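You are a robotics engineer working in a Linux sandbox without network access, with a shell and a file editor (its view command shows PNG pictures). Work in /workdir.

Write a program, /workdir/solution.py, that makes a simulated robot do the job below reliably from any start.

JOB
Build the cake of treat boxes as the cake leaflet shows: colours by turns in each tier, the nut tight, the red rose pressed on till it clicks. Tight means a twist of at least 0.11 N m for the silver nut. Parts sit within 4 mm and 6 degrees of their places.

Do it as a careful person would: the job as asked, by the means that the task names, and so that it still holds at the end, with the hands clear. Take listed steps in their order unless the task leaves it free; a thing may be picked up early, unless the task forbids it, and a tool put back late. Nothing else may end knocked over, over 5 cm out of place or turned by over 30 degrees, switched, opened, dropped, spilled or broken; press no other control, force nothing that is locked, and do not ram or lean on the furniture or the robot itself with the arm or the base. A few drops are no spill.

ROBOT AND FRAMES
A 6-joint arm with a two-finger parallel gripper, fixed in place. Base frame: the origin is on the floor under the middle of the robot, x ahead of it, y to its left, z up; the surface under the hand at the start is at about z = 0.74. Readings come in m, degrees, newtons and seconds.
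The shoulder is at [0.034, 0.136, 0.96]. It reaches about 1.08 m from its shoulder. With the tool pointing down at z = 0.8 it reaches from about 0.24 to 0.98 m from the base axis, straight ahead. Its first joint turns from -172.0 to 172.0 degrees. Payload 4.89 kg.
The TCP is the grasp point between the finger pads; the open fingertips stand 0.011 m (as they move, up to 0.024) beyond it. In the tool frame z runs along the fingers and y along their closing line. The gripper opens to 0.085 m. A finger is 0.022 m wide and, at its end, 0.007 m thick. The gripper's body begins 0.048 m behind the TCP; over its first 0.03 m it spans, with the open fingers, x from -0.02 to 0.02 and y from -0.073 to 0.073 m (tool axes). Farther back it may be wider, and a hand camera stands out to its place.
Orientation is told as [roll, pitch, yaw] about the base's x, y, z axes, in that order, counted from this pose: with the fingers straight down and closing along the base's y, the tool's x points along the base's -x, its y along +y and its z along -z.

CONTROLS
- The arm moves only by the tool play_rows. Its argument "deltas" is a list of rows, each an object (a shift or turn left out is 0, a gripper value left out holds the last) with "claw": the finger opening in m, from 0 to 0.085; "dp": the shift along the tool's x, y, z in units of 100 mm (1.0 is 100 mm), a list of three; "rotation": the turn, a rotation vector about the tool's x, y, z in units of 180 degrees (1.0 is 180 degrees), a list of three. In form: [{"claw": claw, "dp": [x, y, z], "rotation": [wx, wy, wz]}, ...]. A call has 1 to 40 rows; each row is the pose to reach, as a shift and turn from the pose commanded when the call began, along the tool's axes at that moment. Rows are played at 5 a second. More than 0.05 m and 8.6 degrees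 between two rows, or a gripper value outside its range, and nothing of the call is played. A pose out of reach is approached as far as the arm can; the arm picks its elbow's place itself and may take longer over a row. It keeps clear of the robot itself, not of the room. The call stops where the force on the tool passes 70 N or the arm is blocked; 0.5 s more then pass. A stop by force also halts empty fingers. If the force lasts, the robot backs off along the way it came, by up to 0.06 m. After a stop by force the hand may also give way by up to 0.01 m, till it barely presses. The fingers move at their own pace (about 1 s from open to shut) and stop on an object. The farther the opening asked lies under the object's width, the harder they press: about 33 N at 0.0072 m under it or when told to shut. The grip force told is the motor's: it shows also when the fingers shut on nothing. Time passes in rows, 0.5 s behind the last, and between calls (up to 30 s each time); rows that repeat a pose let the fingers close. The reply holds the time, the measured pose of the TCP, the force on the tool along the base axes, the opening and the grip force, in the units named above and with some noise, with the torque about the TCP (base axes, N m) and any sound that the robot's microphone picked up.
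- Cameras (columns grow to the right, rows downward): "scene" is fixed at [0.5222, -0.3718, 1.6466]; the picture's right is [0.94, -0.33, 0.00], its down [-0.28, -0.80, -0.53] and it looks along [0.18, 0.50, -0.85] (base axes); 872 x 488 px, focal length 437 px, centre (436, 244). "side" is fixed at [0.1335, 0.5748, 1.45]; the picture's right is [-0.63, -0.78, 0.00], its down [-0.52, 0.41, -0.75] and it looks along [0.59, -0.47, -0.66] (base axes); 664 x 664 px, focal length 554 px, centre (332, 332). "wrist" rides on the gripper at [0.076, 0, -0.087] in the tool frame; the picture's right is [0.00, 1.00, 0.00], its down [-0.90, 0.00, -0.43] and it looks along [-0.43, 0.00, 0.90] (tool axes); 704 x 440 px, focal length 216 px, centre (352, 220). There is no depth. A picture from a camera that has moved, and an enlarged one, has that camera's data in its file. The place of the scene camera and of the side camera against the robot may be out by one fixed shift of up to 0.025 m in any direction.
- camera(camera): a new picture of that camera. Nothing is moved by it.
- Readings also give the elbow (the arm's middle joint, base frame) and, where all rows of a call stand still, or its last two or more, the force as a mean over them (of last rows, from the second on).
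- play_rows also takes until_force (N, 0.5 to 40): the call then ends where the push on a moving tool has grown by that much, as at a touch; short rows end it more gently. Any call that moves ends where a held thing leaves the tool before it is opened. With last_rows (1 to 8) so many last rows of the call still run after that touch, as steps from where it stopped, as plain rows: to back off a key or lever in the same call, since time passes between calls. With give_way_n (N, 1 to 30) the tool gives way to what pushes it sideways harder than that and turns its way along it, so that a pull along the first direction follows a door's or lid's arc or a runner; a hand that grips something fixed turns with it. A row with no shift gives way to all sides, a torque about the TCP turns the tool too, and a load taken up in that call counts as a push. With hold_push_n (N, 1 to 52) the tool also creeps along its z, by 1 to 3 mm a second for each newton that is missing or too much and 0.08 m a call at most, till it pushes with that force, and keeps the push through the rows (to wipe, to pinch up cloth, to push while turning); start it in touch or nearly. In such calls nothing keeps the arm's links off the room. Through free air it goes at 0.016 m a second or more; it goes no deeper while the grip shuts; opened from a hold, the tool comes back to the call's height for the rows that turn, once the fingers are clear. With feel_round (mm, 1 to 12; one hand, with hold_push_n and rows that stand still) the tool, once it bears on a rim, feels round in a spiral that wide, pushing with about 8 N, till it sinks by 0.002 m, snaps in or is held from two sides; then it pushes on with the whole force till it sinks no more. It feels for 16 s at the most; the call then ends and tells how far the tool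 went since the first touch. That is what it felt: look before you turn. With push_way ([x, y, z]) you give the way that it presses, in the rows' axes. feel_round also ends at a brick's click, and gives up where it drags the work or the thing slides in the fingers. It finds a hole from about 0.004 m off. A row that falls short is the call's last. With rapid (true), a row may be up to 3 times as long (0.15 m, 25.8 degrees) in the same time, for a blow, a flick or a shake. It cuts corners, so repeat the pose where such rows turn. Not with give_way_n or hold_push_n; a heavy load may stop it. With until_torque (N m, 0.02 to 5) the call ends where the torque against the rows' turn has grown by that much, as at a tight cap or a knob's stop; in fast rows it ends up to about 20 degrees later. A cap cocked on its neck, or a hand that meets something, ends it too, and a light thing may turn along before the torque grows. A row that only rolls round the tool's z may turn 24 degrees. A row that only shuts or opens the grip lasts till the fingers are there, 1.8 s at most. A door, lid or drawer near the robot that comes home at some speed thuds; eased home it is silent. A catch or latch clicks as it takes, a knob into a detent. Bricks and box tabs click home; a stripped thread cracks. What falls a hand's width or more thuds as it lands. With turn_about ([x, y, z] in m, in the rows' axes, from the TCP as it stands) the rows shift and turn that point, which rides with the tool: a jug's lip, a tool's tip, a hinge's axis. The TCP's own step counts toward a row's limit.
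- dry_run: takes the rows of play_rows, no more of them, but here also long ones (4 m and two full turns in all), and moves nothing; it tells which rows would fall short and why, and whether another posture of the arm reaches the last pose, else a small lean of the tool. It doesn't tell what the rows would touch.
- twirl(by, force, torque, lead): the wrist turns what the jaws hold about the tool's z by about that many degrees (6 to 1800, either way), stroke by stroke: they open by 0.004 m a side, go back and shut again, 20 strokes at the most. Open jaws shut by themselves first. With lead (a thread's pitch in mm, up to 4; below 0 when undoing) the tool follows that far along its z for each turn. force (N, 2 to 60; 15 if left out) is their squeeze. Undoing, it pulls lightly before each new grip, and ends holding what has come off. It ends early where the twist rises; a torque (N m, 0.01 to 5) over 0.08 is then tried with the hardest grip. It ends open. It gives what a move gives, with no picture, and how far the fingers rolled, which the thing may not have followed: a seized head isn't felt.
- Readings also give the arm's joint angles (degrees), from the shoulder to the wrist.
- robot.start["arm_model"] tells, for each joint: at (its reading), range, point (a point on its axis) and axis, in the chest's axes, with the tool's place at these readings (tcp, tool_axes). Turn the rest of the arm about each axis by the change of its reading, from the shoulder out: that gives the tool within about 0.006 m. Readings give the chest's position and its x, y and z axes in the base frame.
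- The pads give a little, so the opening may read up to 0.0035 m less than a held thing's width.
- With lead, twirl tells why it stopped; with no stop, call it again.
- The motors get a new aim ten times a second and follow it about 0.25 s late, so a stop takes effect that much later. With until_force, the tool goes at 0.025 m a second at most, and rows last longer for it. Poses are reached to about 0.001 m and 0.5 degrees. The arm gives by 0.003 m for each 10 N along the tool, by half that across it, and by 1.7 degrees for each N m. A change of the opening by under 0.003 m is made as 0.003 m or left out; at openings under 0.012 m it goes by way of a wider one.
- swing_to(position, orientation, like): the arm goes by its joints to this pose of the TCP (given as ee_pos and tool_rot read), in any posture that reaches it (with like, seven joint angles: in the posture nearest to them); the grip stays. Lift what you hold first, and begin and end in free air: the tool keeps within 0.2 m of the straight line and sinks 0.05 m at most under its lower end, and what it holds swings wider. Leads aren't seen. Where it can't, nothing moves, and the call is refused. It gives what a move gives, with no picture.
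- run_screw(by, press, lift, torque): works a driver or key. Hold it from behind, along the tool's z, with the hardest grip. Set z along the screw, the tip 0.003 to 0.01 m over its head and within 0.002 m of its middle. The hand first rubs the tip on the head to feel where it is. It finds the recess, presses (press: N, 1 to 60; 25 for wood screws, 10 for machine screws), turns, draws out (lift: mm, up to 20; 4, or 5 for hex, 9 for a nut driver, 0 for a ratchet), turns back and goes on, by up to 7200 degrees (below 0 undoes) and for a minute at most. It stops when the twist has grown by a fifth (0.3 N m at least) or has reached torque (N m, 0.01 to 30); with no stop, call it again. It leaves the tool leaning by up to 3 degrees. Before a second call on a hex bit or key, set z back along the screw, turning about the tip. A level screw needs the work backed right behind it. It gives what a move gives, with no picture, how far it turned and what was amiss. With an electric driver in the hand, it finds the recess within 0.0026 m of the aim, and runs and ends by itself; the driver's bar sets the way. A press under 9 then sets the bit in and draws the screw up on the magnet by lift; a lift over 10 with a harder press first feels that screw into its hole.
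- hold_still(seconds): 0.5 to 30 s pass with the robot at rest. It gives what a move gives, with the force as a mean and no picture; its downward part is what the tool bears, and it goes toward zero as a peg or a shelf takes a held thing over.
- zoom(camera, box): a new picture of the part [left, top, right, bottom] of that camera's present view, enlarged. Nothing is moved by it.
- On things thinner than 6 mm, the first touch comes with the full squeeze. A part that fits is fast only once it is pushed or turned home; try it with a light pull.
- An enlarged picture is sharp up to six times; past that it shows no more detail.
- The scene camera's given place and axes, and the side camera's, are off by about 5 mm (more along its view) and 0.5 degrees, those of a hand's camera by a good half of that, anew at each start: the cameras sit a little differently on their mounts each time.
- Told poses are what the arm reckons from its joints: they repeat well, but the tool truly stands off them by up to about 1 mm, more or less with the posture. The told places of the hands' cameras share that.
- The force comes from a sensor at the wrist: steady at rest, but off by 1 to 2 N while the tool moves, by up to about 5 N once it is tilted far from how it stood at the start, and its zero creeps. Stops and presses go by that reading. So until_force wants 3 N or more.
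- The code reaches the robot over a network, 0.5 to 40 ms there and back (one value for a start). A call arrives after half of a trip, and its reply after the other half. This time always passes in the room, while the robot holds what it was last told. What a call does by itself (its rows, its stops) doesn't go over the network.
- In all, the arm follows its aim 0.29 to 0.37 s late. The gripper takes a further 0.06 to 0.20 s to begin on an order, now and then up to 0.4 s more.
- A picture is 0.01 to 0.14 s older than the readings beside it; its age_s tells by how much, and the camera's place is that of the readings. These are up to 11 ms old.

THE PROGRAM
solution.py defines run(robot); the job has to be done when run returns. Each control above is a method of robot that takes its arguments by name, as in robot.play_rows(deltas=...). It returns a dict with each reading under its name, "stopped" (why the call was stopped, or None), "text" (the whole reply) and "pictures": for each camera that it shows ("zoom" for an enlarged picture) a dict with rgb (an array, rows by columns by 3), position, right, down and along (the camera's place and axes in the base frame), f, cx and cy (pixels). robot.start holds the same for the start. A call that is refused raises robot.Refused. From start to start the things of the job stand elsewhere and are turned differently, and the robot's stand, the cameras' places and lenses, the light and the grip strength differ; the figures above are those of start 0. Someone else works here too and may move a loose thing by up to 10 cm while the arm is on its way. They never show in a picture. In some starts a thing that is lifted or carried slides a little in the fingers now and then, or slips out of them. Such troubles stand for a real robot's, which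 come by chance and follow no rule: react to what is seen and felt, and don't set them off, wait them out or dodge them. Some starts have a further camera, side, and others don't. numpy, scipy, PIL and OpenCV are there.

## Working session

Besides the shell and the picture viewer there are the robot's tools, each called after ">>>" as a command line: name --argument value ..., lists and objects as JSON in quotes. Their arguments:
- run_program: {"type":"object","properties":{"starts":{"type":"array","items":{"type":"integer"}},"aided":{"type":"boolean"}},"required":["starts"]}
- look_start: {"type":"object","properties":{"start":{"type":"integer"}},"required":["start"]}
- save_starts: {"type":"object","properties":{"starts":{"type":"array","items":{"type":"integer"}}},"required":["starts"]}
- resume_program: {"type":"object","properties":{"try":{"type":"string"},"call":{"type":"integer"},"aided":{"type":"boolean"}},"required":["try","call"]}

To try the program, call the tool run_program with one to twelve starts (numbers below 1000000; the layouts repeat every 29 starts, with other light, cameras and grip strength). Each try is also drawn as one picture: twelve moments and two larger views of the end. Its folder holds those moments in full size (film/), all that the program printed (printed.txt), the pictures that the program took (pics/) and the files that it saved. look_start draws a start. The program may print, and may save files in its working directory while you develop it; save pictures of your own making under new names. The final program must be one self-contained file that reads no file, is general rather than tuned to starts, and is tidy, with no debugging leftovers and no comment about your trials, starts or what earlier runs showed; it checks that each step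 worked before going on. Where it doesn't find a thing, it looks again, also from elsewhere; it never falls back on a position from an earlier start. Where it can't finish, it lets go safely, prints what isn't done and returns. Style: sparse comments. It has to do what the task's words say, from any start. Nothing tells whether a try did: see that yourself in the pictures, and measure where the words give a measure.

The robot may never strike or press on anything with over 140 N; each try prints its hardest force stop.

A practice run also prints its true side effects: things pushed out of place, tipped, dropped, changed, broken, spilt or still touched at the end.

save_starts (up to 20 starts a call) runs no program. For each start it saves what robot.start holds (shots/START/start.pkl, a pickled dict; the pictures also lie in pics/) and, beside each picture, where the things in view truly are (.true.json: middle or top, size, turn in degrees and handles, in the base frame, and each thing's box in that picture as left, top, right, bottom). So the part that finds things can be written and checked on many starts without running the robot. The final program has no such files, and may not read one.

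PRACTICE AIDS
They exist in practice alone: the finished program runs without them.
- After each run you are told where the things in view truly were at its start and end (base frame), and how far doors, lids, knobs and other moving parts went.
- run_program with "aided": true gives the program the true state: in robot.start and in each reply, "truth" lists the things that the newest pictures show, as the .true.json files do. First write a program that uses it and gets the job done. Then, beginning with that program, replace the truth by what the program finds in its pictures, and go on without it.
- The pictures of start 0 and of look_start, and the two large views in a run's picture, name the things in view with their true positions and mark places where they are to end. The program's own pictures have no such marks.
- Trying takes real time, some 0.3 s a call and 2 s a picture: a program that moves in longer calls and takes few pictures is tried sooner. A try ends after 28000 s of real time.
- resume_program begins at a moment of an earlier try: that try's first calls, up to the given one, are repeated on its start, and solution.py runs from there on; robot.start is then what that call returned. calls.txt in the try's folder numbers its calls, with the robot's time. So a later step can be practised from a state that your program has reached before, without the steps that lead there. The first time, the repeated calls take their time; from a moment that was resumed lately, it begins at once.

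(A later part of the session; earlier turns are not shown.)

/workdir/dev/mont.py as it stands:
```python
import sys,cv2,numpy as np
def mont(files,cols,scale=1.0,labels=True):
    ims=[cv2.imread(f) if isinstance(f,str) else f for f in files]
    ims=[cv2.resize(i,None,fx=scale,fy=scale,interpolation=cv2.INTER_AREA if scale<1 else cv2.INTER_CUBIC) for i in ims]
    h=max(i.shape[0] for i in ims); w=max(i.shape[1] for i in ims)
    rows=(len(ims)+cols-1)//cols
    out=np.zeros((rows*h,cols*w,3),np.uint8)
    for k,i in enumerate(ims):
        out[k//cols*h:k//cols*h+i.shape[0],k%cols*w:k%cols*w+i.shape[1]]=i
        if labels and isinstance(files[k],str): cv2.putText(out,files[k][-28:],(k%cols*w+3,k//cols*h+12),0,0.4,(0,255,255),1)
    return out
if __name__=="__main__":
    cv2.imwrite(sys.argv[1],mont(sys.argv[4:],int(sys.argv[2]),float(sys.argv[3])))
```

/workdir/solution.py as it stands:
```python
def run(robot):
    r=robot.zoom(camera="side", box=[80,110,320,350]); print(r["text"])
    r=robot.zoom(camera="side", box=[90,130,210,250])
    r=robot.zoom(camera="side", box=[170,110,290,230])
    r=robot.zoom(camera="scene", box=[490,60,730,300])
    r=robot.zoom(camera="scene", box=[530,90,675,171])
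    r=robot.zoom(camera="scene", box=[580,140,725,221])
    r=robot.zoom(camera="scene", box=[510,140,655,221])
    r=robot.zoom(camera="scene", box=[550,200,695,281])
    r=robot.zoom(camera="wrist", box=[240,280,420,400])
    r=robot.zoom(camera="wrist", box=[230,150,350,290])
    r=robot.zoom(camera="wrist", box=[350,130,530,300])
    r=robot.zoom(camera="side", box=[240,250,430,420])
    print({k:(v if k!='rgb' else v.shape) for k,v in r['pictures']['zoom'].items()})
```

View /workdir/pics/m_side.png

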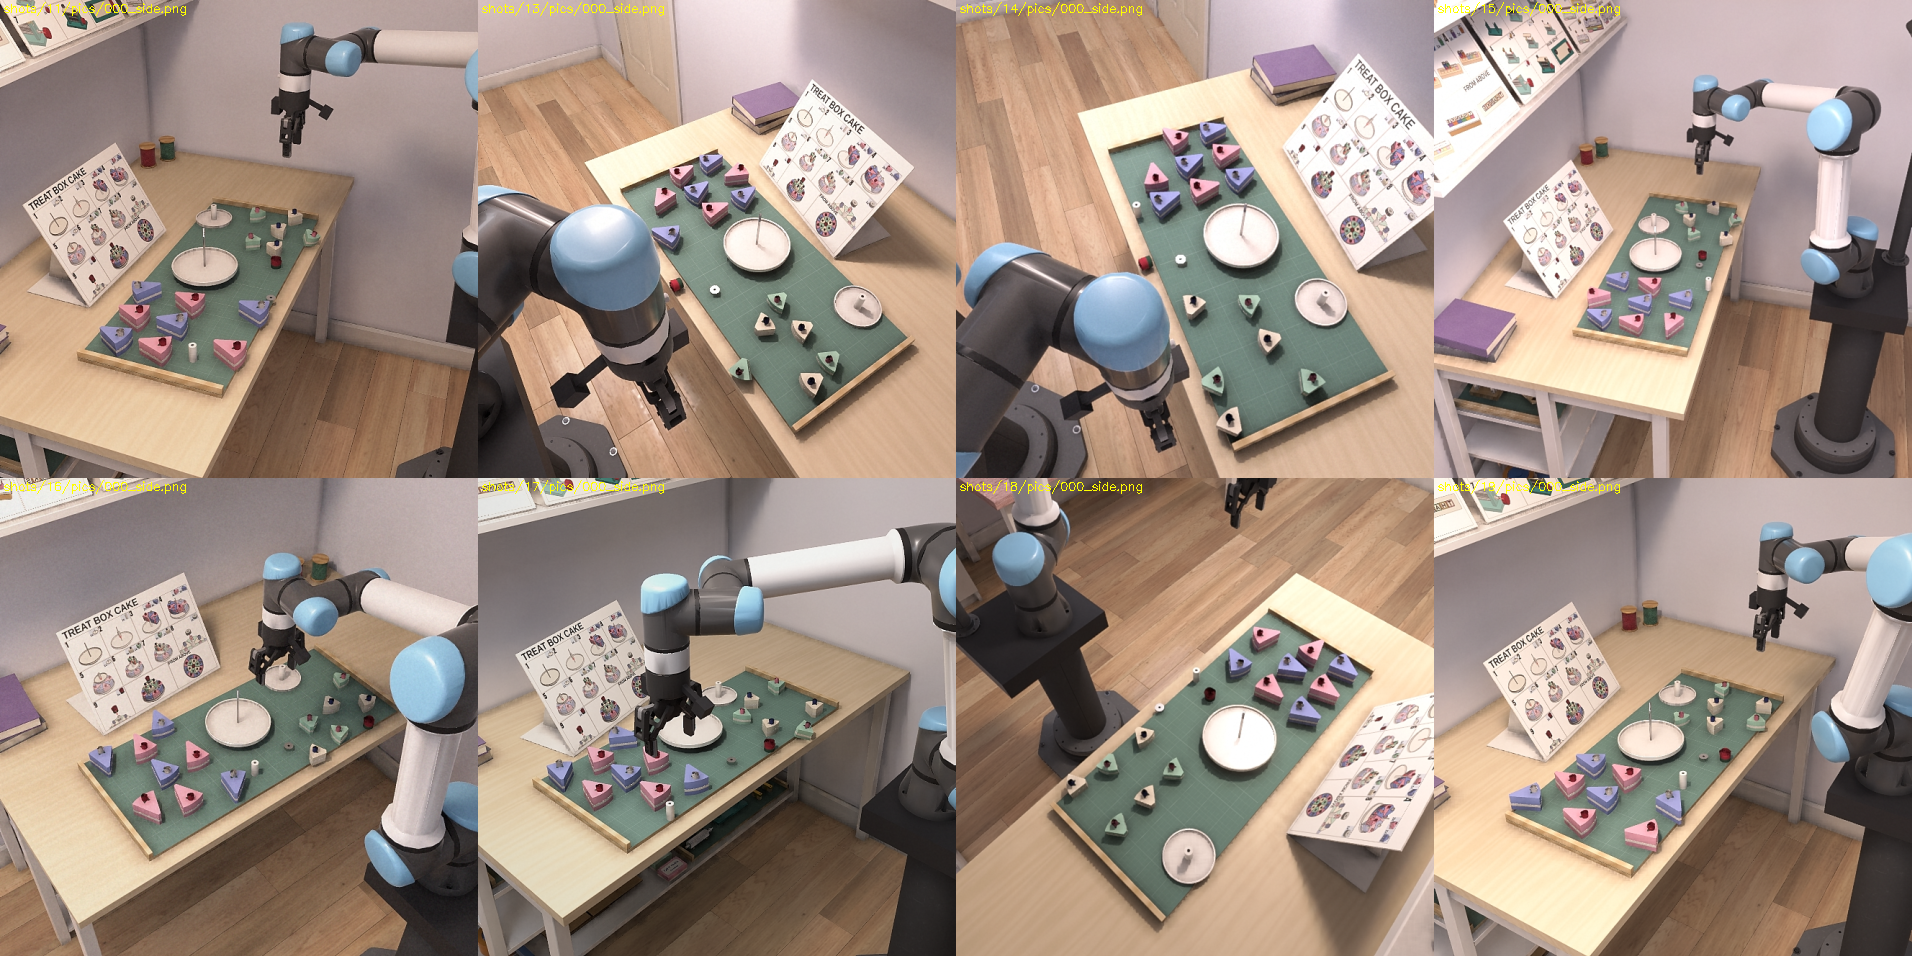

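```bash
cd /workdir; cat > dev/base0.py <<'E'
import time, pickle
import numpy as np
from scipy.spatial.transform import Rotation as Rot
R0=np.diag([-1.,1.,-1.])
def rz(a): return Rot.from_euler('z',a,degrees=True).as_matrix()
def ry(a): return Rot.from_euler('y',a,degrees=True).as_matrix()
def tool(yaw=0,pitch=0): return rz(yaw)@ry(-pitch)@R0
class Arm:
    def __init__(s,robot):
        s.robot=robot; s.take(robot.start); s.cp,s.cR=s.p.copy(),s.R.copy(); s.log=[]
    def take(s,r):
        s.r=r; s.p=np.array(r['ee_pos']); s.R=Rot.from_euler('xyz',r['tool_rot'],degrees=True).as_matrix()@R0
    def go(s,p,R,claw=None,step=0.04,hold=0,**kw):
        p=np.array(p,float)
        d=s.cR.T@(p-s.cp); w=Rot.from_matrix(s.cR.T@R).as_rotvec()
        n=int(max(1,np.ceil(np.linalg.norm(d)/step),np.ceil(np.degrees(np.linalg.norm(w))/8)))
        rows=[dict(dp=list(d*10*k/n),rotation=list(w/np.pi*k/n)) for k in range(1,n+1)]
        rows+=[dict(rows[-1]) for _ in range(hold)]
        if claw is not None: rows[0]['claw']=claw
        t=time.time()
        r=s.robot.play_rows(deltas=rows,**kw); s.take(r); s.cp,s.cR=p,R
        print('go',n,'err mm',np.round((s.p-p)*1e3,2),'deg',np.round(Rot.from_matrix(s.R@R.T).as_rotvec(degrees=True),2),r['stopped'],list(r['pictures']),'clock',r['clock'],'F',r['contact_force'],'w',r['width'],r['gripper_force'],r['joint angles'],round(time.time()-t,1))
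        return r
    def look(s,P=None,z=3):
        if P is None: r=s.robot.camera(camera='wrist'); pic=r['pictures']['wrist']
        else:
            c=s.p+s.R@np.array([0.076,0,-0.087]); A=s.R@np.array([[0,1,0],[-.9,0,-.433],[-.433,0,.9]]).T
            q=A.T@(np.array(P)-c); u,v=352+215.8*q[0]/q[2],220+215.8*q[1]/q[2]
            w,h=352/z,220/z; u=np.clip(u,w,704-w); v=np.clip(v,h,440-h)
            r=s.robot.zoom(camera='wrist',box=[int(u-w),int(v-h),int(u+w),int(v+h)]); pic=r['pictures']['zoom']
        s.log.append(dict(pic=pic,p=s.p,R=s.R,keys={k:v for k,v in r.items() if k!='pictures'}))
        return r
E
cat dev/base0.py > solution.py; cat >> solution.py <<'E'
def run(robot):
    a=Arm(robot)
    t=time.time()
    r=a.go([0.62,0.14,1.05],tool(0)); print(r['text']); print(r.keys())
    r=a.look(); print(r['text'],r.keys(),time.time()-t)
    for yaw in (0,90,170,90,0,-90,-150,-90):
        c=np.array([0.73,0.14,0.97])
        a.go(c,tool(yaw),hold=1)
        a.look(); a.look([0.73,0.14,0.8],2.5)
    a.go([0.62,0.14,1.0],tool(0))
    # wedges
    for P,yaw in (([0.62,0.292,0.79],0),([0.62,0.292,0.79],80),([0.62,0.292,0.79],-80),([0.69,-0.035,0.78],0),([0.69,-0.035,0.78],80),([0.69,-0.035,0.78],-80)):
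        a.go([P[0],P[1],0.96],tool(yaw))
        a.go([P[0],P[1],0.87],tool(yaw),hold=1); a.look(P,3.5)
        a.go([P[0],P[1],0.96],tool(yaw))
    a.go([0.6,0.1,0.97],tool(0))
    for P in ([0.60,0.14,0.755],[0.625,0.0,0.765],[0.586,0.489,0.78],[0.832,-0.075,0.77]):
        for yaw in (-60,60):
            a.go([P[0],P[1],0.96],tool(yaw))
            a.go([P[0],P[1],0.87],tool(yaw),hold=1); a.look(P,2.5)
            a.go([P[0],P[1],0.96],tool(yaw))
    print(time.time()-t)
    pickle.dump(a.log,open('log.pkl','wb'))
E
```

```text
(no output)
```

>>> run_program --starts '[0]'

```text
start 0: the program ran to its end; ended at 118 s after 84 calls; force stops 0; side effects: none; picture: runs/003_start0/film.png
truly, at the start (base frame, m): cake column middle [0.586, 0.489, 0.771], turned 150.0 degrees; small cake plate middle [0.832, -0.075, 0.775], turned -81.0 degrees; large blue wedge box middle [0.828, 0.293, 0.777], turned -173.0 degrees; large pink wedge box middle [0.724, 0.291, 0.777], turned 171.0 degrees; large blue wedge box middle [0.62, 0.292, 0.777], turned -177.0 degrees; large pink wedge box middle [0.828, 0.383, 0.777], turned 176.0 degrees; large blue wedge box middle [0.724, 0.385, 0.777], turned -170.0 degrees; large pink wedge box middle [0.577, 0.396, 0.777], turned 31.0 degrees; large blue wedge box middle [0.828, 0.475, 0.777], turned 171.0 degrees; large pink wedge box middle [0.724, 0.476, 0.777], turned -177.0 degrees; small green wedge box middle [0.69, -0.035, 0.772], turned -173.0 degrees; small cream wedge box middle [0.671, -0.106, 0.772], turned 163.0 degrees; small green wedge box middle [0.721, -0.211, 0.772], turned 83.0 degrees; small cream wedge box middle [0.583, -0.039, 0.772], turned 118.0 degrees; small green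 wedge box middle [0.543, -0.157, 0.772], turned 63.0 degrees; small cream wedge box middle [0.647, -0.226, 0.772], turned -61.0 degrees
truly, at the end (base frame, m): cake column middle [0.586, 0.489, 0.771], turned 150.0 degrees; small cake plate middle [0.832, -0.075, 0.775], turned -81.0 degrees; large blue wedge box middle [0.828, 0.293, 0.777], turned -173.0 degrees; large pink wedge box middle [0.724, 0.291, 0.777], turned 171.0 degrees; large blue wedge box middle [0.62, 0.292, 0.777], turned -177.0 degrees; large pink wedge box middle [0.828, 0.383, 0.777], turned 176.0 degrees; large blue wedge box middle [0.724, 0.385, 0.777], turned -170.0 degrees; large pink wedge box middle [0.577, 0.396, 0.777], turned 31.0 degrees; large blue wedge box middle [0.828, 0.475, 0.777], turned 171.0 degrees; large pink wedge box middle [0.724, 0.476, 0.777], turned -177.0 degrees; small green wedge box middle [0.69, -0.035, 0.772], turned -173.0 degrees; small cream wedge box middle [0.671, -0.106, 0.772], turned 163.0 degrees; small green wedge box middle [0.721, -0.211, 0.772], turned 83.0 degrees; small cream wedge box middle [0.583, -0.039, 0.772], turned 118.0 degrees; small green wedge box middle [0.543, -0.157, 0.772], turned 63.0 degrees; small cream wedge box middle [0.647, -0.226, 0.772], turned -61.0 degrees
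852 0.1 [-13.6, 20.0, 0.0, 109.1, 129.0, 90.2, 46.3] 0.6
go 3 err mm [ 0.4 -0.3  0.2] deg [-0.22 -0.01 -0.  ] None [] clock 85.2 F [-0.6, 0.3, 0.0] w 0.0852 0.0 [-13.6, 13.2, 0.0, 102.8, 116.0, 90.2, 46.3] 0.7
go 15 err mm [ 0.5 -0.1  0.2] deg [-0.07  0.27 -0.2 ] None [] clock 88.9 F [0.0, -0.3, -0.3] w 0.0852 0.0 [-13.7, 13.3, 0.0, 102.6, 115.6, 90.1, -73.5] 1.3
go 3 err mm [-0.3  0.2  0. ] deg [-0.14 -0.04  0.2 ] None [] clock 90.4 F [0.1, -0.3, 0.3] w 0.0852 0.0 [-13.6, 19.9, 0.0, 109.3, 129.3, 90.1, -73.9] 0.5
go 3 err mm [0.3 0.1 0.8] deg [-0.19 -0.12  0.2 ] None [] clock 91.7 F [-0.2, 0.0, -0.1] w 0.0852 0.1 [-13.6, 13.0, 0.0, 102.9, 116.2, 90.1, -73.9] 0.5
go 15 err mm [-0.4  0.6  0.7] deg [-0.12 -0.19  0.  ] None [] clock 95.4 F [0.0, -0.2, -0.2] w 0.0852 0.0 [32.3, 32.9, 0.0, 74.1, 107.0, 90.2, 92.3] 1.3
go 3 err mm [-0.1 -0.1  0.2] deg [-0.04 -0.14  0.1 ] None [] clock 96.8 F [-0.2, -0.1, 0.1] w 0.0852 0.2 [32.2, 37.6, 0.0, 80.5, 118.2, 90.1, 92.1] 0.5
go 3 err mm [-0.4 -0.1  0.8] deg [ 0.01 -0.22  0.1 ] None [] clock 98.2 F [-0.6, -0.4, -0.4] w 0.0852 0.0 [32.2, 32.8, 0.0, 74.3, 107.3, 90.1, 92.1] 0.8
go 15 err mm [-0.2 -0.1  0.8] deg [0.14 0.04 0.  ] None [] clock 101.8 F [-0.4, -0.1, -0.2] w 0.0852 0.0 [32.1, 32.8, 0.0, 74.2, 107.1, 89.9, -27.9] 1.3
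go 3 err mm [0.2 0.1 0.2] deg [ 0.14  0.04 -0.1 ] None [] clock 103.3 F [0.1, 0.0, 0.2] w 0.0852 0.0 [32.1, 37.6, 0.0, 80.5, 118.2, 89.9, -27.8] 0.7
go 3 err mm [ 0.  -0.1  0.9] deg [ 0.17 -0.1  -0.1 ] None [] clock 104.6 F [-0.1, -0.2, 0.0] w 0.0852 0.1 [32.1, 32.8, 0.0, 74.3, 107.2, 89.9, -27.8] 0.7
go 16 err mm [0.  0.  0.1] deg [0.31 0.06 0.1 ] None [] clock 108.5 F [0.1, 0.1, -0.1] w 0.0852 0.0 [-15.6, 41.2, 0.0, 60.1, 101.2, 89.8, 44.4] 1.3
go 3 err mm [0.2 0.2 0. ] deg [0.17 0.1  0.1 ] None [] clock 110.0 F [-0.5, 0.1, -0.1] w 0.0852 0.1 [-15.5, 45.2, 0.0, 66.9, 111.9, 89.8, 44.4] 0.7
go 3 err mm [0.3 0.1 0. ] deg [0.22 0.01 0.1 ] None [] clock 111.3 F [-0.5, -0.4, -0.4] w 0.0852 0.0 [-15.5, 41.3, 0.0, 60.1, 101.3, 89.8, 44.4] 0.9
go 15 err mm [ 0.4  0.1 -0.2] deg [0.05 0.09 0.2 ] None [] clock 115.0 F [-0.3, -0.3, -0.1] w 0.0852 0.0 [-15.5, 41.3, 0.0, 60.1, 101.3, 90.0, -75.7] 1.9
go 3 err mm [ 0.3  0.2 -0.2] deg [0.05 0.09 0.1 ] None [] clock 116.5 F [-0.5, -0.2, 0.5] w 0.0852 0.1 [-15.5, 45.2, 0.0, 66.9, 112.0, 90.0, -75.6] 1.0
go 3 err mm [0.5 0.1 0. ] deg [0.  0.  0.1] None [] clock 117.8 F [-0.2, -0.2, 0.1] w 0.0852 0.1 [-15.5, 41.2, 0.0, 60.2, 101.4, 90.0, -75.6] 0.9
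91.3183183670044
```

```bash
cd /workdir; ls runs/ runs/003*/ runs/003*/pics
```

```text
runs/:
002_start0
003_start0

runs/003_start0/:
calls.txt
film
film.png
log.pkl
pics
printed.txt
solution.py

runs/003_start0/pics:
000_scene.json
000_scene.png
000_side.json
000_side.png
000_wrist.json
000_wrist.png
002_wrist.json
002_wrist.png
004_wrist.json
004_wrist.png
005_zoom.json
005_zoom.png
008_wrist.json
008_wrist.png
009_zoom.json
009_zoom.png
011_wrist.json
011_wrist.png
012_zoom.json
012_zoom.png
015_wrist.json
015_wrist.png
016_zoom.json
016_zoom.png
018_wrist.json
018_wrist.png
019_zoom.json
019_zoom.png
022_wrist.json
022_wrist.png
023_zoom.json
023_zoom.png
025_wrist.json
025_wrist.png
026_zoom.json
026_zoom.png
029_wrist.json
029_wrist.png
030_zoom.json
030_zoom.png
035_zoom.json
035_zoom.png
040_zoom.json
040_zoom.png
045_zoom.json
045_zoom.png
050_zoom.json
050_zoom.png
055_zoom.json
055_zoom.png
060_zoom.json
060_zoom.png
066_zoom.json
066_zoom.png
072_zoom.json
072_zoom.png
077_zoom.json
077_zoom.png
082_zoom.json
082_zoom.png
087_zoom.json
087_zoom.png
092_zoom.json
092_zoom.png
097_zoom.json
097_zoom.png
102_zoom.json
102_zoom.png
```

```bash
cd /workdir; head -c 7000 runs/003_start0/printed.txt; P=runs/003_start0/pics; python3 dev/mont.py pics/a.png 3 0.9 $P/005_zoom.png $P/009_zoom.png $P/012_zoom.png $P/035_zoom.png $P/040_zoom.png $P/045_zoom.png $P/050_zoom.png $P/055_zoom.png $P/060_zoom.png;  python3 dev/mont.py pics/b.png 3 0.9 $P/066_zoom.png $P/072_zoom.png $P/077_zoom.png $P/082_zoom.png $P/087_zoom.png $P/092_zoom.png $P/097_zoom.png $P/102_zoom.png $P/002_wrist.png
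```

```text
go 3 err mm [-0.6 -0.6 -0.1] deg [0.1 0.  0.1] None [] clock 1.3 F [0.1, -0.2, -0.1] w 0.0852 0.1 [0.6, 10.6, 0.0, 92.0, 102.7, 89.9, 0.4] 1.0
clock: 1.3
ee_pos: [0.6194, 0.1394, 1.0499]
tool_rot: [0.1, 0.0, 0.1]
contact_force: [0.1, -0.2, -0.1]
moment: [0.0, 0.03, -0.01]
width: 0.0852
gripper_force: 0.1
joint angles: [0.6, 10.6, 0.0, 92.0, 102.7, 89.9, 0.4]
elbow: [0.138, 0.008, 1.3781]
joints allow a turn about the tool's z of: [170.0, -170.0]
chest position: [0.0001, -0.0003, 0.96]
chest axes: [[1.0, -0.0001, 0.0], [0.0001, 1.0, 0.0001], [0.0, -0.0001, 1.0]]
dict_keys(['stopped', 'text', 'clock', 'ee_pos', 'tool_rot', 'contact_force', 'moment', 'width', 'gripper_force', 'joint angles', 'elbow', "joints allow a turn about the tool's z of", 'chest position', 'chest axes', 'pictures'])
taken dict_keys(['stopped', 'text', 'taken', 'pictures']) 1.7274806499481201
go 4 err mm [-0.1  0.5  0.2] deg [-0.1 -0.1  0.1] None [] clock 3.0 F [-0.3, -0.1, -0.3] w 0.0852 0.1 [0.6, 27.9, 0.0, 80.5, 108.4, 90.1, 0.5] 1.3
go 12 err mm [-0.3  0.7  0.4] deg [0.  0.  0.1] None [] clock 6.4 F [-0.2, 0.1, 0.1] w 0.0852 0.2 [0.6, 27.9, 0.0, 80.4, 108.3, 90.0, -89.5] 2.1
go 11 err mm [0.2 0.  0.6] deg [ 0.2  -0.03 -0.  ] None [] clock 9.5 F [-0.1, 0.0, 0.2] w 0.0852 0.0 [0.4, 27.9, 0.0, 80.3, 108.3, 89.8, -169.5] 1.9
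go 11 err mm [0.2 0.1 0.1] deg [-0.1  0.   0. ] None [] clock 12.7 F [-0.3, 0.2, 0.2] w 0.0852 0.0 [0.5, 28.0, 0.0, 80.4, 108.4, 90.1, -89.5] 2.2
go 12 err mm [0.1 0.2 0.2] deg [-0.1 -0.2  0.2] None [] clock 16.0 F [-0.2, 0.0, 0.1] w 0.0852 0.2 [0.6, 27.9, 0.0, 80.5, 108.5, 90.1, 0.4] 2.0
go 12 err mm [0.  0.2 0.3] deg [-0.2 -0.  -0. ] None [] clock 19.3 F [-0.3, 0.1, -0.2] w 0.0852 0.1 [0.6, 28.0, 0.0, 80.3, 108.3, 90.2, 90.6] 2.0
go 8 err mm [-0.1  0.3  0.3] deg [ 0.04  0.14 -0.  ] None [] clock 21.9 F [-0.4, 0.0, 0.1] w 0.0852 0.0 [0.5, 28.0, 0.0, 80.3, 108.2, 90.0, 150.5] 1.6
go 8 err mm [-0.2  0.3  0.4] deg [-0.2  0.1  0.1] None [] clock 24.4 F [-0.2, 0.2, -0.2] w 0.0852 0.0 [0.6, 28.0, 0.0, 80.3, 108.2, 90.2, 90.5] 1.6
go 12 err mm [ 0.   0.2 -0.1] deg [ 0.1 -0.1  0.3] None [] clock 27.6 F [-0.2, 0.2, 0.3] w 0.0852 0.0 [0.6, 12.5, 0.0, 97.3, 110.0, 89.9, 0.3] 1.9
go 4 err mm [-0.1  0.2 -0.2] deg [0.  0.  0.2] None [] clock 29.0 F [-0.1, 0.2, 0.2] w 0.0852 0.1 [15.3, 21.6, 0.0, 91.4, 113.0, 90.1, 15.1] 1.0
go 3 err mm [-0.2  0.6  0.4] deg [ 0.1 -0.1  0.2] None [] clock 30.5 F [-0.3, -0.1, -0.2] w 0.0852 0.1 [15.3, 27.4, 0.0, 97.6, 125.2, 89.9, 15.1] 1.0
go 3 err mm [-0.5 -0.5  0.2] deg [ 0.1 -0.1  0.2] None [] clock 31.8 F [0.1, 0.2, -0.5] w 0.0852 0.1 [15.2, 21.4, 0.0, 91.7, 113.3, 89.9, 15.0] 1.0
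go 11 err mm [-0.1 -0.5  0.2] deg [0.03 0.2  0.  ] None [] clock 34.8 F [-0.1, -0.2, 0.0] w 0.0852 0.0 [15.2, 21.6, 0.0, 91.3, 112.8, 89.9, -64.8] 1.8
go 3 err mm [-0.2  0.3  0.1] deg [0.03 0.2  0.  ] None [] clock 36.3 F [0.1, -0.1, 0.2] w 0.0852 0.0 [15.3, 27.5, 0.0, 97.5, 124.8, 89.9, -64.7] 1.1
go 3 err mm [-0.3  0.  -0.3] deg [ 0.02  0.1  -0.  ] None [] clock 37.6 F [-0.3, 0.0, -0.3] w 0.0852 0.2 [15.3, 21.6, 0.0, 91.4, 112.9, 89.9, -64.7] 0.9
go 21 err mm [-0.4  0.  -0.1] deg [-0.06 -0.21 -0.1 ] None [] clock 42.5 F [0.0, 0.5, 0.1] w 0.0852 0.1 [15.3, 21.4, 0.0, 91.7, 113.4, 90.1, 95.4] 3.2
go 3 err mm [ 0.   0.  -0.1] deg [-0.06 -0.21  0.  ] None [] clock 44.0 F [-0.2, -0.4, 0.8] w 0.0852 0.1 [15.3, 27.4, 0.0, 97.7, 125.4, 90.1, 95.3] 1.3
go 3 err mm [-0.4 -0.1  0. ] deg [-0.05 -0.31  0.  ] None [] clock 45.3 F [-0.3, 0.0, 0.3] w 0.0852 0.0 [15.3, 21.4, 0.0, 91.7, 113.4, 90.1, 95.3] 1.0
go 11 err mm [0.2 0.2 0.1] deg [ 0.2  0.1 -0.3] None [] clock 48.2 F [-0.3, -0.3, -0.2] w 0.0852 0.1 [-15.5, 21.6, 0.0, 91.3, 112.7, 89.8, -15.2] 1.9
go 3 err mm [ 0.2 -0.3  0. ] deg [0.2 0.  0.1] None [] clock 49.6 F [0.1, -0.2, 0.0] w 0.0852 0.0 [-15.5, 27.5, 0.0, 97.5, 124.9, 89.8, -15.6] 1.2
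go 3 err mm [-0.1  0.   0.4] deg [0.2 0.  0.1] None [] clock 51.0 F [0.0, -0.1, 0.0] w 0.0852 0.0 [-15.5, 21.5, 0.0, 91.5, 112.9, 89.8, -15.6] 0.6
go 11 err mm [-0.1  0.   0.3] deg [0. 0. 0.] None [] clock 53.8 F [-0.1, 0.1, 0.1] w 0.0852 0.1 [-15.4, 21.5, 0.0, 91.5, 113.0, 90.0, -95.4] 1.7
go 3 err mm [ 0.6 -0.2  0.3] deg [ 0.   0.  -0.1] None [] clock 55.3 F [0.1, 0.0, 0.5] w 0.0852 0.1 [-15.4, 27.5, 0.0, 97.5, 125.0, 90.0, -95.3] 1.2
go 3 err mm [-0.1  0.1 -0.1] deg [ 0.   0.  -0.1] None [] clock 56.6 F [0.0, 0.0, 0.0] w 0.0852 0.1 [-15.4, 21.5, 0.0, 91.5, 113.0, 90.0, -95.3] 0.7
go 21 err mm [-0.2  0.  -0.1] deg [-0.2  -0.03  0.1 ] None [] clock 61.5 F [-0.1, 0.2, 0.1] w 0.0852 0.1 [-15.4, 21.5, 0.0, 91.6, 113.2, 90.2, 64.5] 2.3
go 3 err mm [ 0.2 -0.2 -0.4] deg [-0.2  -0.04  0.3 ] None [] clock 63.0 F [-0.2, -0.1, 0.0] w 0.0852 0.1 [-15.4, 27.5, 0.0, 97.7, 125.3, 90.2, 64.4] 0.9
go 3 err mm [0.1 0.  0.4] deg [-0.18 -0.13  0.3 ] None [] clock 64.3 F [-0.2, 0.1, 0.1] w 0.0852 0.0 [-15.4, 21.4, 0.0, 91.6, 113.2, 90.2, 64.4] 0.5
go 11 err mm [-0.5  0.1  0.2] deg [ 0.  -0.3  0.2] None [] clock 67.2 F [-0.1, -0.5, 0.0] w 0.0852 0.1 [-3.6, 10.3, 0.0, 104.8, 115.4, 90.0, -3.9] 1.0
go 8 err mm [-0.3 -0.1  0. ] deg [-0.31 -0.06 -0.2 ] None [] clock 69.5 F [-0.4, -0.2, 0.1] w 0.0852 0.2 [0.8, 12.2, 0.0, 104.0, 116.3, 90.3, 61.0] 1.2
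go 3 err mm [ 0.1 -0.1 -0.1] deg [-0.22 -0.01 -0.1 ] None [] clock 71.0 F [0.0, -0.2, 0.1] w 0.0852 0.1 [0.7, 19.2, 0.0, 110.4, 129.6, 90.2, 60.9] 0.8
go 3 err mm [ 0.  -0.2  0.3] deg [-0.26 -0.15 -0.1 ] None [] clock 72.3 F [0.2, -0.1, 0.1] w 0.0852 0.0 [0.7, 12.2, 0.0, 104.0, 116.4, 90.2, 60.9] 0.9
go 15 err mm [0.  0.  0.4] deg [ 0.12 -0.19 -0.  ] None [] clock 75.9 F [-0.3, 0.1, -0.3] w 0.0852 0.1 [0.6, 12.1, 0.0, 104.1, 116.4, 89.9, -59.4] 2.8
go 3 err mm [-0.3  0.5  0.4] deg [ 0.04 -0.14 -0.1 ] None [] clock 77.4 F [-0.3, -0.2, 0.6] w 0.0852 0.0 [0.7, 19.0, 0.0, 110.5, 129.7, 89.9, -59.3] 0.8
go 3 err mm [-0.1  0.2  0. ] deg [ 0.12 -0.19 -0.1 ] None [] clock 78.7 F [-0.4, 0.0, -0.4] w 0.0852 0.2 [0.6, 12.1, 0.0, 104.2, 116.5, 89.9, -59.3] 0.6
go 15 err mm [-0.2  0.   0. ] deg [-0.19  0.12 -0.1 ] None [] clock 82.4 F [-0.5, 0.2, 0.1] w 0.0852 0.1 [-13.6, 13.2, 0.0, 102.8, 115.9, 90.2, 46.4] 1.2
go 3 err mm [ 0.3 -0.  -0.3] deg [-0.19  0.12 -0.  ] None [] clock 83.9 F [-0.1, -0.1, 0.0] w 0.0852 0.1 [-13.6, 20.0, 0.0, 109.1, 129.0, 90.2, 46.3] 0.6
go 3 err mm [ 0.4 -0.3  0.2] deg [-0.22 -0.01 -0.  ] None [] clock 85.2 F [-0.6, 0.3, 0.0] w 0.0852 0.0 [-13.6, 13.2, 0.0, 102.8, 116.0, 90.2, 46.3] 0.7
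go 15 err mm [ 0.5 -0.1  0.2] deg [-0.07  0.27 -0.2 ] None [] clock 88.9 F [0.0, -0.3, -0.3] w 0.0852 0.0 [-13.7, 13.3, 0.0, 102.6, 115.6, 90.1, -73.5] 1.3
go 3 err mm [-0.3  0.2  0. ] deg [-0.14 -0.04  0.2 ] None [] clock 90.4 F [0.1, -0.3, 0.3] w 0.0852 0.0 [-13.6, 19.9, 0.0, 109.3, 129.3, 90.1, -73.9] 0.5
go 3 err mm [0.3 0.1 0.8] deg [-0.19 -0.12  0.2 ] None [] clock 91.7 F [-0.2, 0.0, -0.1] w 0.0852 0.1 [-13.6, 13.0, 0.0, 102.9, 116.2, 90.1, -73.9] 0.5
go 15 err mm [-0.4  0.6  0.7] deg [-0.12 -0.19  0.  ] None [] clock 95.4 F [0.0, -0.2, -0.2] w 0.0852 0.0 [32.3, 32.9, 0.0, 74
```

View /workdir/pics/a.png

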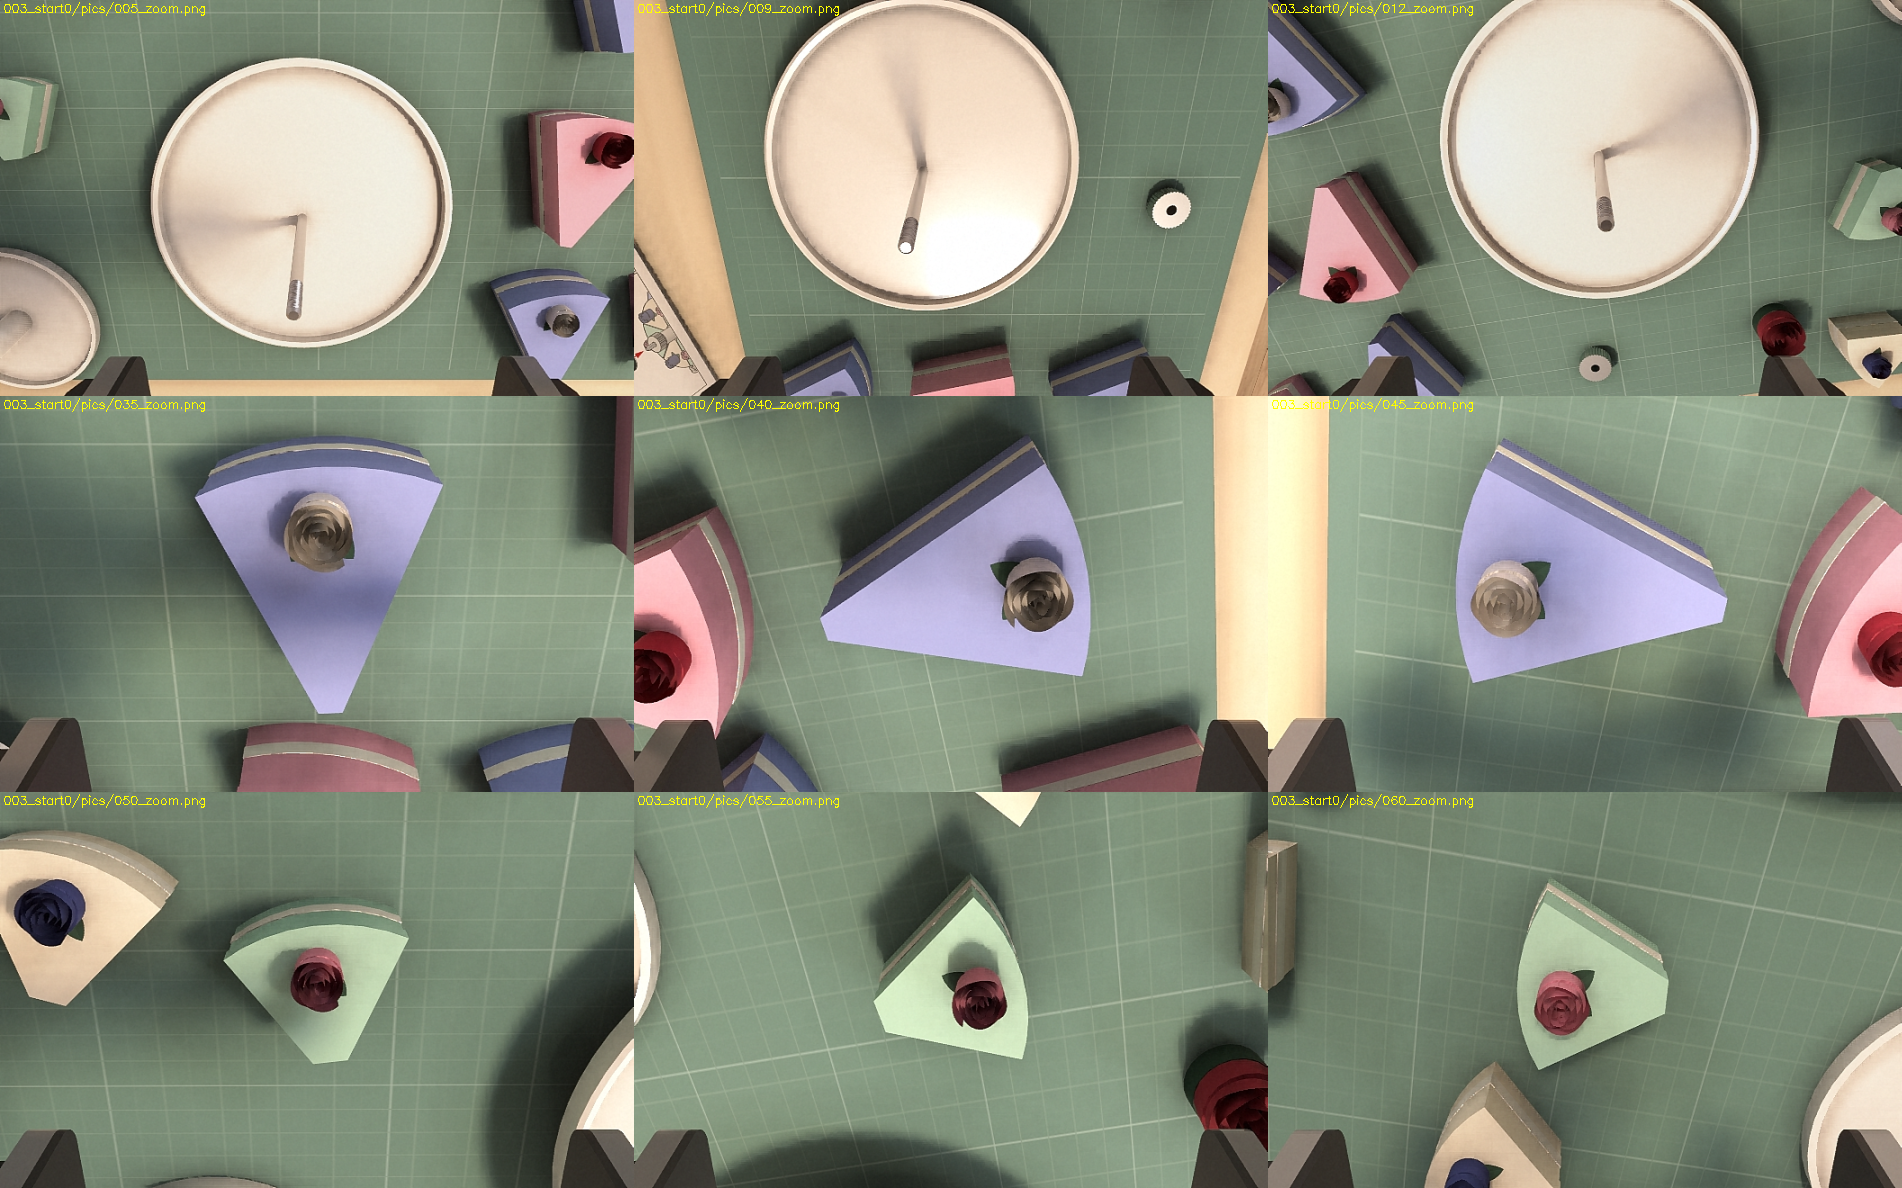

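View /workdir/pics/b.png

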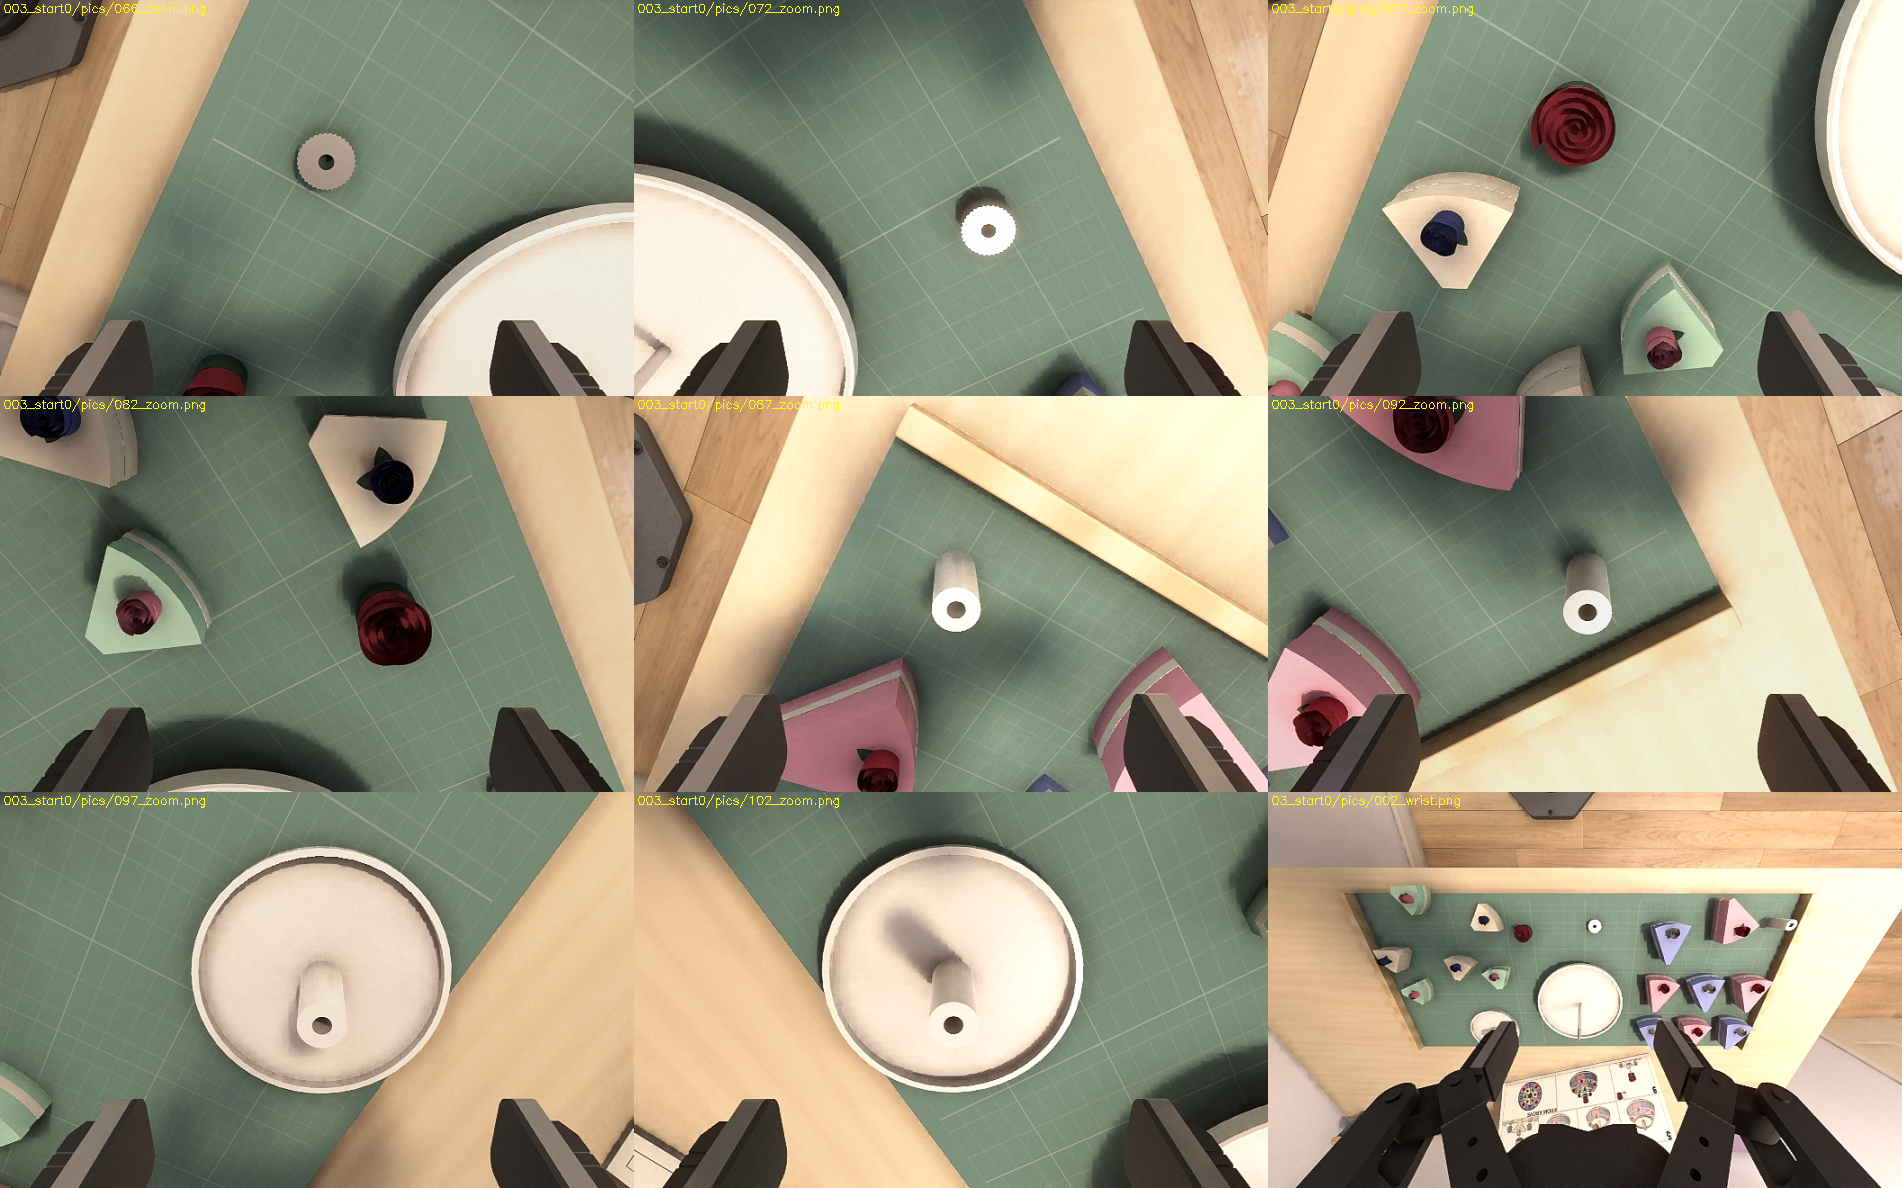

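```bash
cd /workdir; python3 - <<'E'
import pickle,numpy as np,glob
from scipy.spatial.transform import Rotation as Rot
L=pickle.load(open('runs/003_start0/log.pkl','rb'))
T=[];Rs=[]
for i,l in enumerate(L):
    p=l['pic']; Rc=np.array([p['right'],p['down'],p['along']]).T
    t=l['R'].T@(p['position']-l['p']); r=l['R'].T@Rc
    T.append(t); Rs.append(r)
    print(i,np.round(t*1e3,2),np.round(Rot.from_matrix(r).as_euler('xyz',degrees=True),2),p['f'],p['cx'],p['cy'],p['age_s'],p['rgb'].shape)
print(np.mean(T,0),Rot.from_matrix(np.array(Rs)).mean().as_matrix().round(5))
R0=np.diag([-1.,1,-1])
for s in range(20):
    d=pickle.load(open(f'shots/{s}/start.pkl','rb')); p=d['pictures']['wrist']; Rc=np.array([p['right'],p['down'],p['along']]).T
    R=Rot.from_euler('xyz',d['tool_rot'],degrees=True).as_matrix()@R0
    print(s,np.round(R.T@(p['position']-d['ee_pos'])*1e3,1),np.round(Rot.from_matrix(R.T@Rc).as_euler('xyz',degrees=True),2))
E
pip list 2>/dev/null | head -40; cat runs/003_start0/calls.txt | head -12
```

```text
0 [ 75.8    0.78 -86.3 ] [-25.58  -0.    89.9 ] 215.8 352.0 220.0 0.048 (440, 704, 3)
1 [ 75.85   0.38 -86.03] [-2.551e+01  6.000e-02  8.990e+01] 215.8 352.0 220.0 0.024 (440, 704, 3)
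2 [ 75.95   0.38 -86.03] [-2.551e+01  6.000e-02  8.990e+01] 539.4 353.2 310.0 0.021 (440, 704, 3)
3 [ 76.1   -0.47 -86.1 ] [-2.555e+01 -2.000e-02  8.995e+01] 215.8 352.0 220.0 0.029 (440, 704, 3)
4 [ 76.1   -0.47 -86.1 ] [-2.555e+01 -2.000e-02  8.995e+01] 538.7 354.5 309.9 0.026 (440, 704, 3)
5 [ 76.76  -0.33 -86.  ] [-2.551e+01 -4.000e-02  8.997e+01] 215.8 352.0 220.0 0.034 (440, 704, 3)
6 [ 76.76  -0.33 -86.  ] [-2.550e+01 -3.000e-02  8.998e+01] 538.7 352.0 309.9 0.041 (440, 704, 3)
7 [ 75.95  -0.5  -85.77] [-2.558e+01 -6.000e-02  8.988e+01] 215.8 352.0 220.0 0.049 (440, 704, 3)
8 [ 75.95  -0.5  -85.77] [-2.558e+01 -6.000e-02  8.987e+01] 539.4 353.2 307.5 0.045 (440, 704, 3)
9 [ 75.7    0.21 -86.17] [-2.547e+01  6.000e-02  8.992e+01] 215.8 352.0 220.0 0.02 (440, 704, 3)
10 [ 75.7    0.21 -86.17] [-2.547e+01  5.000e-02  8.992e+01] 539.4 353.2 310.0 0.05 (440, 704, 3)
11 [ 76.8    0.8  -86.07] [-2.539e+01  1.000e-02  8.991e+01] 215.8 352.0 220.0 0.025 (440, 704, 3)
12 [ 76.8    0.8  -86.07] [-2.539e+01  1.000e-02  8.990e+01] 539.4 353.2 310.0 0.022 (440, 704, 3)
13 [ 7.690e+01 -1.000e-02 -8.613e+01] [-2.537e+01 -1.000e-02  8.989e+01] 215.8 352.0 220.0 0.041 (440, 704, 3)
14 [ 7.690e+01 -1.000e-02 -8.613e+01] [-2.537e+01 -1.000e-02  8.988e+01] 538.7 352.0 309.9 0.037 (440, 704, 3)
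15 [ 76.6    0.48 -86.17] [-2.542e+01  7.000e-02  8.994e+01] 215.8 352.0 220.0 0.046 (440, 704, 3)
16 [ 76.6    0.48 -86.17] [-2.542e+01  7.000e-02  8.994e+01] 538.7 352.0 309.9 0.042 (440, 704, 3)
17 [ 75.95   0.22 -86.13] [-25.53   0.1   89.93] 753.5 357.2 237.5 0.043 (440, 704, 3)
18 [ 7.581e+01  3.000e-02 -8.620e+01] [-2.557e+01 -8.000e-02  8.992e+01] 755.7 357.3 239.3 0.019 (440, 704, 3)
19 [ 76.49   0.41 -86.33] [-25.4    0.1   89.91] 753.5 353.7 237.5 0.052 (440, 704, 3)
20 [ 75.7    0.73 -86.5 ] [-2.546e+01  4.000e-02  8.997e+01] 753.5 353.7 254.9 0.029 (440, 704, 3)
21 [ 76.02  -0.34 -86.  ] [-2.553e+01  2.000e-02  8.994e+01] 753.5 350.3 254.9 0.029 (440, 704, 3)
22 [ 76.8    0.8  -86.27] [-2.541e+01  7.000e-02  8.999e+01] 753.5 353.7 254.9 0.028 (440, 704, 3)
23 [ 76.61   0.7  -86.37] [-25.46   0.09  89.95] 539.4 353.2 270.0 0.051 (440, 704, 3)
24 [ 75.61  -0.26 -86.13] [-2.561e+01  4.000e-02  8.989e+01] 538.7 354.5 269.9 0.051 (440, 704, 3)
25 [ 76.41   0.49 -86.34] [-2.542e+01  7.000e-02  8.989e+01] 539.4 353.2 260.0 0.027 (440, 704, 3)
26 [ 7.559e+01 -2.000e-02 -8.627e+01] [-2.554e+01 -4.000e-02  8.991e+01] 539.4 353.2 260.0 0.027 (440, 704, 3)
27 [ 76.33   0.22 -86.23] [-2.546e+01  8.000e-02  8.989e+01] 539.4 353.2 245.0 0.037 (440, 704, 3)
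28 [ 7.592e+01 -2.000e-02 -8.613e+01] [-25.59  -0.    89.93] 539.4 353.2 245.0 0.037 (440, 704, 3)
29 [ 76.35   0.62 -86.33] [-25.46   0.1   89.94] 538.7 354.5 255.0 0.036 (440, 704, 3)
30 [ 75.77  -0.28 -86.1 ] [-2.552e+01 -3.000e-02  8.995e+01] 539.4 353.2 255.0 0.036 (440, 704, 3)
[ 0.07621213  0.00016887 -0.08614554] [[ 1.3300e-03 -9.0267e-01 -4.3032e-01]
 [ 1.0000e+00  1.0400e-03  9.2000e-04]
 [-3.8000e-04 -4.3032e-01  9.0268e-01]]
0 [ 76.2   0.3 -86.3] [-25.55   0.09  89.9 ]
1 [ 76.4   0.5 -86.7] [-2.544e+01 -6.000e-02  9.001e+01]
2 [ 76.4   0.4 -86.5] [-2.535e+01  7.000e-02  8.991e+01]
3 [ 75.8  -0.4 -86.2] [-2.553e+01 -5.000e-02  9.002e+01]
4 [ 76.2   0.7 -86.3] [-25.49  -0.14  89.97]
5 [ 76.9  -0.3 -86.2] [-2.547e+01 -4.000e-02  8.995e+01]
6 [ 76.5  -0.9 -86.2] [-2.557e+01  7.000e-02  9.005e+01]
7 [ 75.8  -0.4 -86.4] [-2.555e+01 -1.000e-02  8.999e+01]
8 [ 75.7  -0.2 -86.3] [-2.542e+01  3.000e-02  9.000e+01]
9 [ 76.7  -0.5 -86.1] [-2.550e+01  5.000e-02  8.999e+01]
10 [ 76.1   0.4 -86.2] [-2.551e+01 -2.000e-02  9.010e+01]
11 [ 75.8   0.7 -86.6] [-25.5    0.11  89.99]
12 [ 76.8   0.4 -86.2] [-2.554e+01  5.000e-02  9.005e+01]
13 [ 77.    0.6 -86.2] [-2.544e+01  9.000e-02  9.003e+01]
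14 [ 76.7   0.4 -86.1] [-2.534e+01 -2.000e-02  9.002e+01]
15 [ 76.1  -0.7 -86.2] [-2.554e+01 -7.000e-02  8.994e+01]
16 [ 77.    0.2 -86.1] [-2.549e+01 -6.000e-02  9.005e+01]
17 [ 76.6   0.9 -86. ] [-2.542e+01 -3.000e-02  9.007e+01]
18 [ 77.2   0.4 -86.1] [-2.549e+01 -5.000e-02  9.001e+01]
19 [ 76.1   0.8 -86.3] [-25.49  -0.09  89.88]
1 1.3 s play_rows
2 1.3 s camera
3 3.0 s play_rows
4 3.0 s camera
5 3.1 s zoom
6 6.4 s play_rows
7 6.4 s camera
8 6.4 s zoom
9 9.5 s play_rows
10 9.5 s camera
11 9.6 s zoom
12 12.7 s play_rows
```

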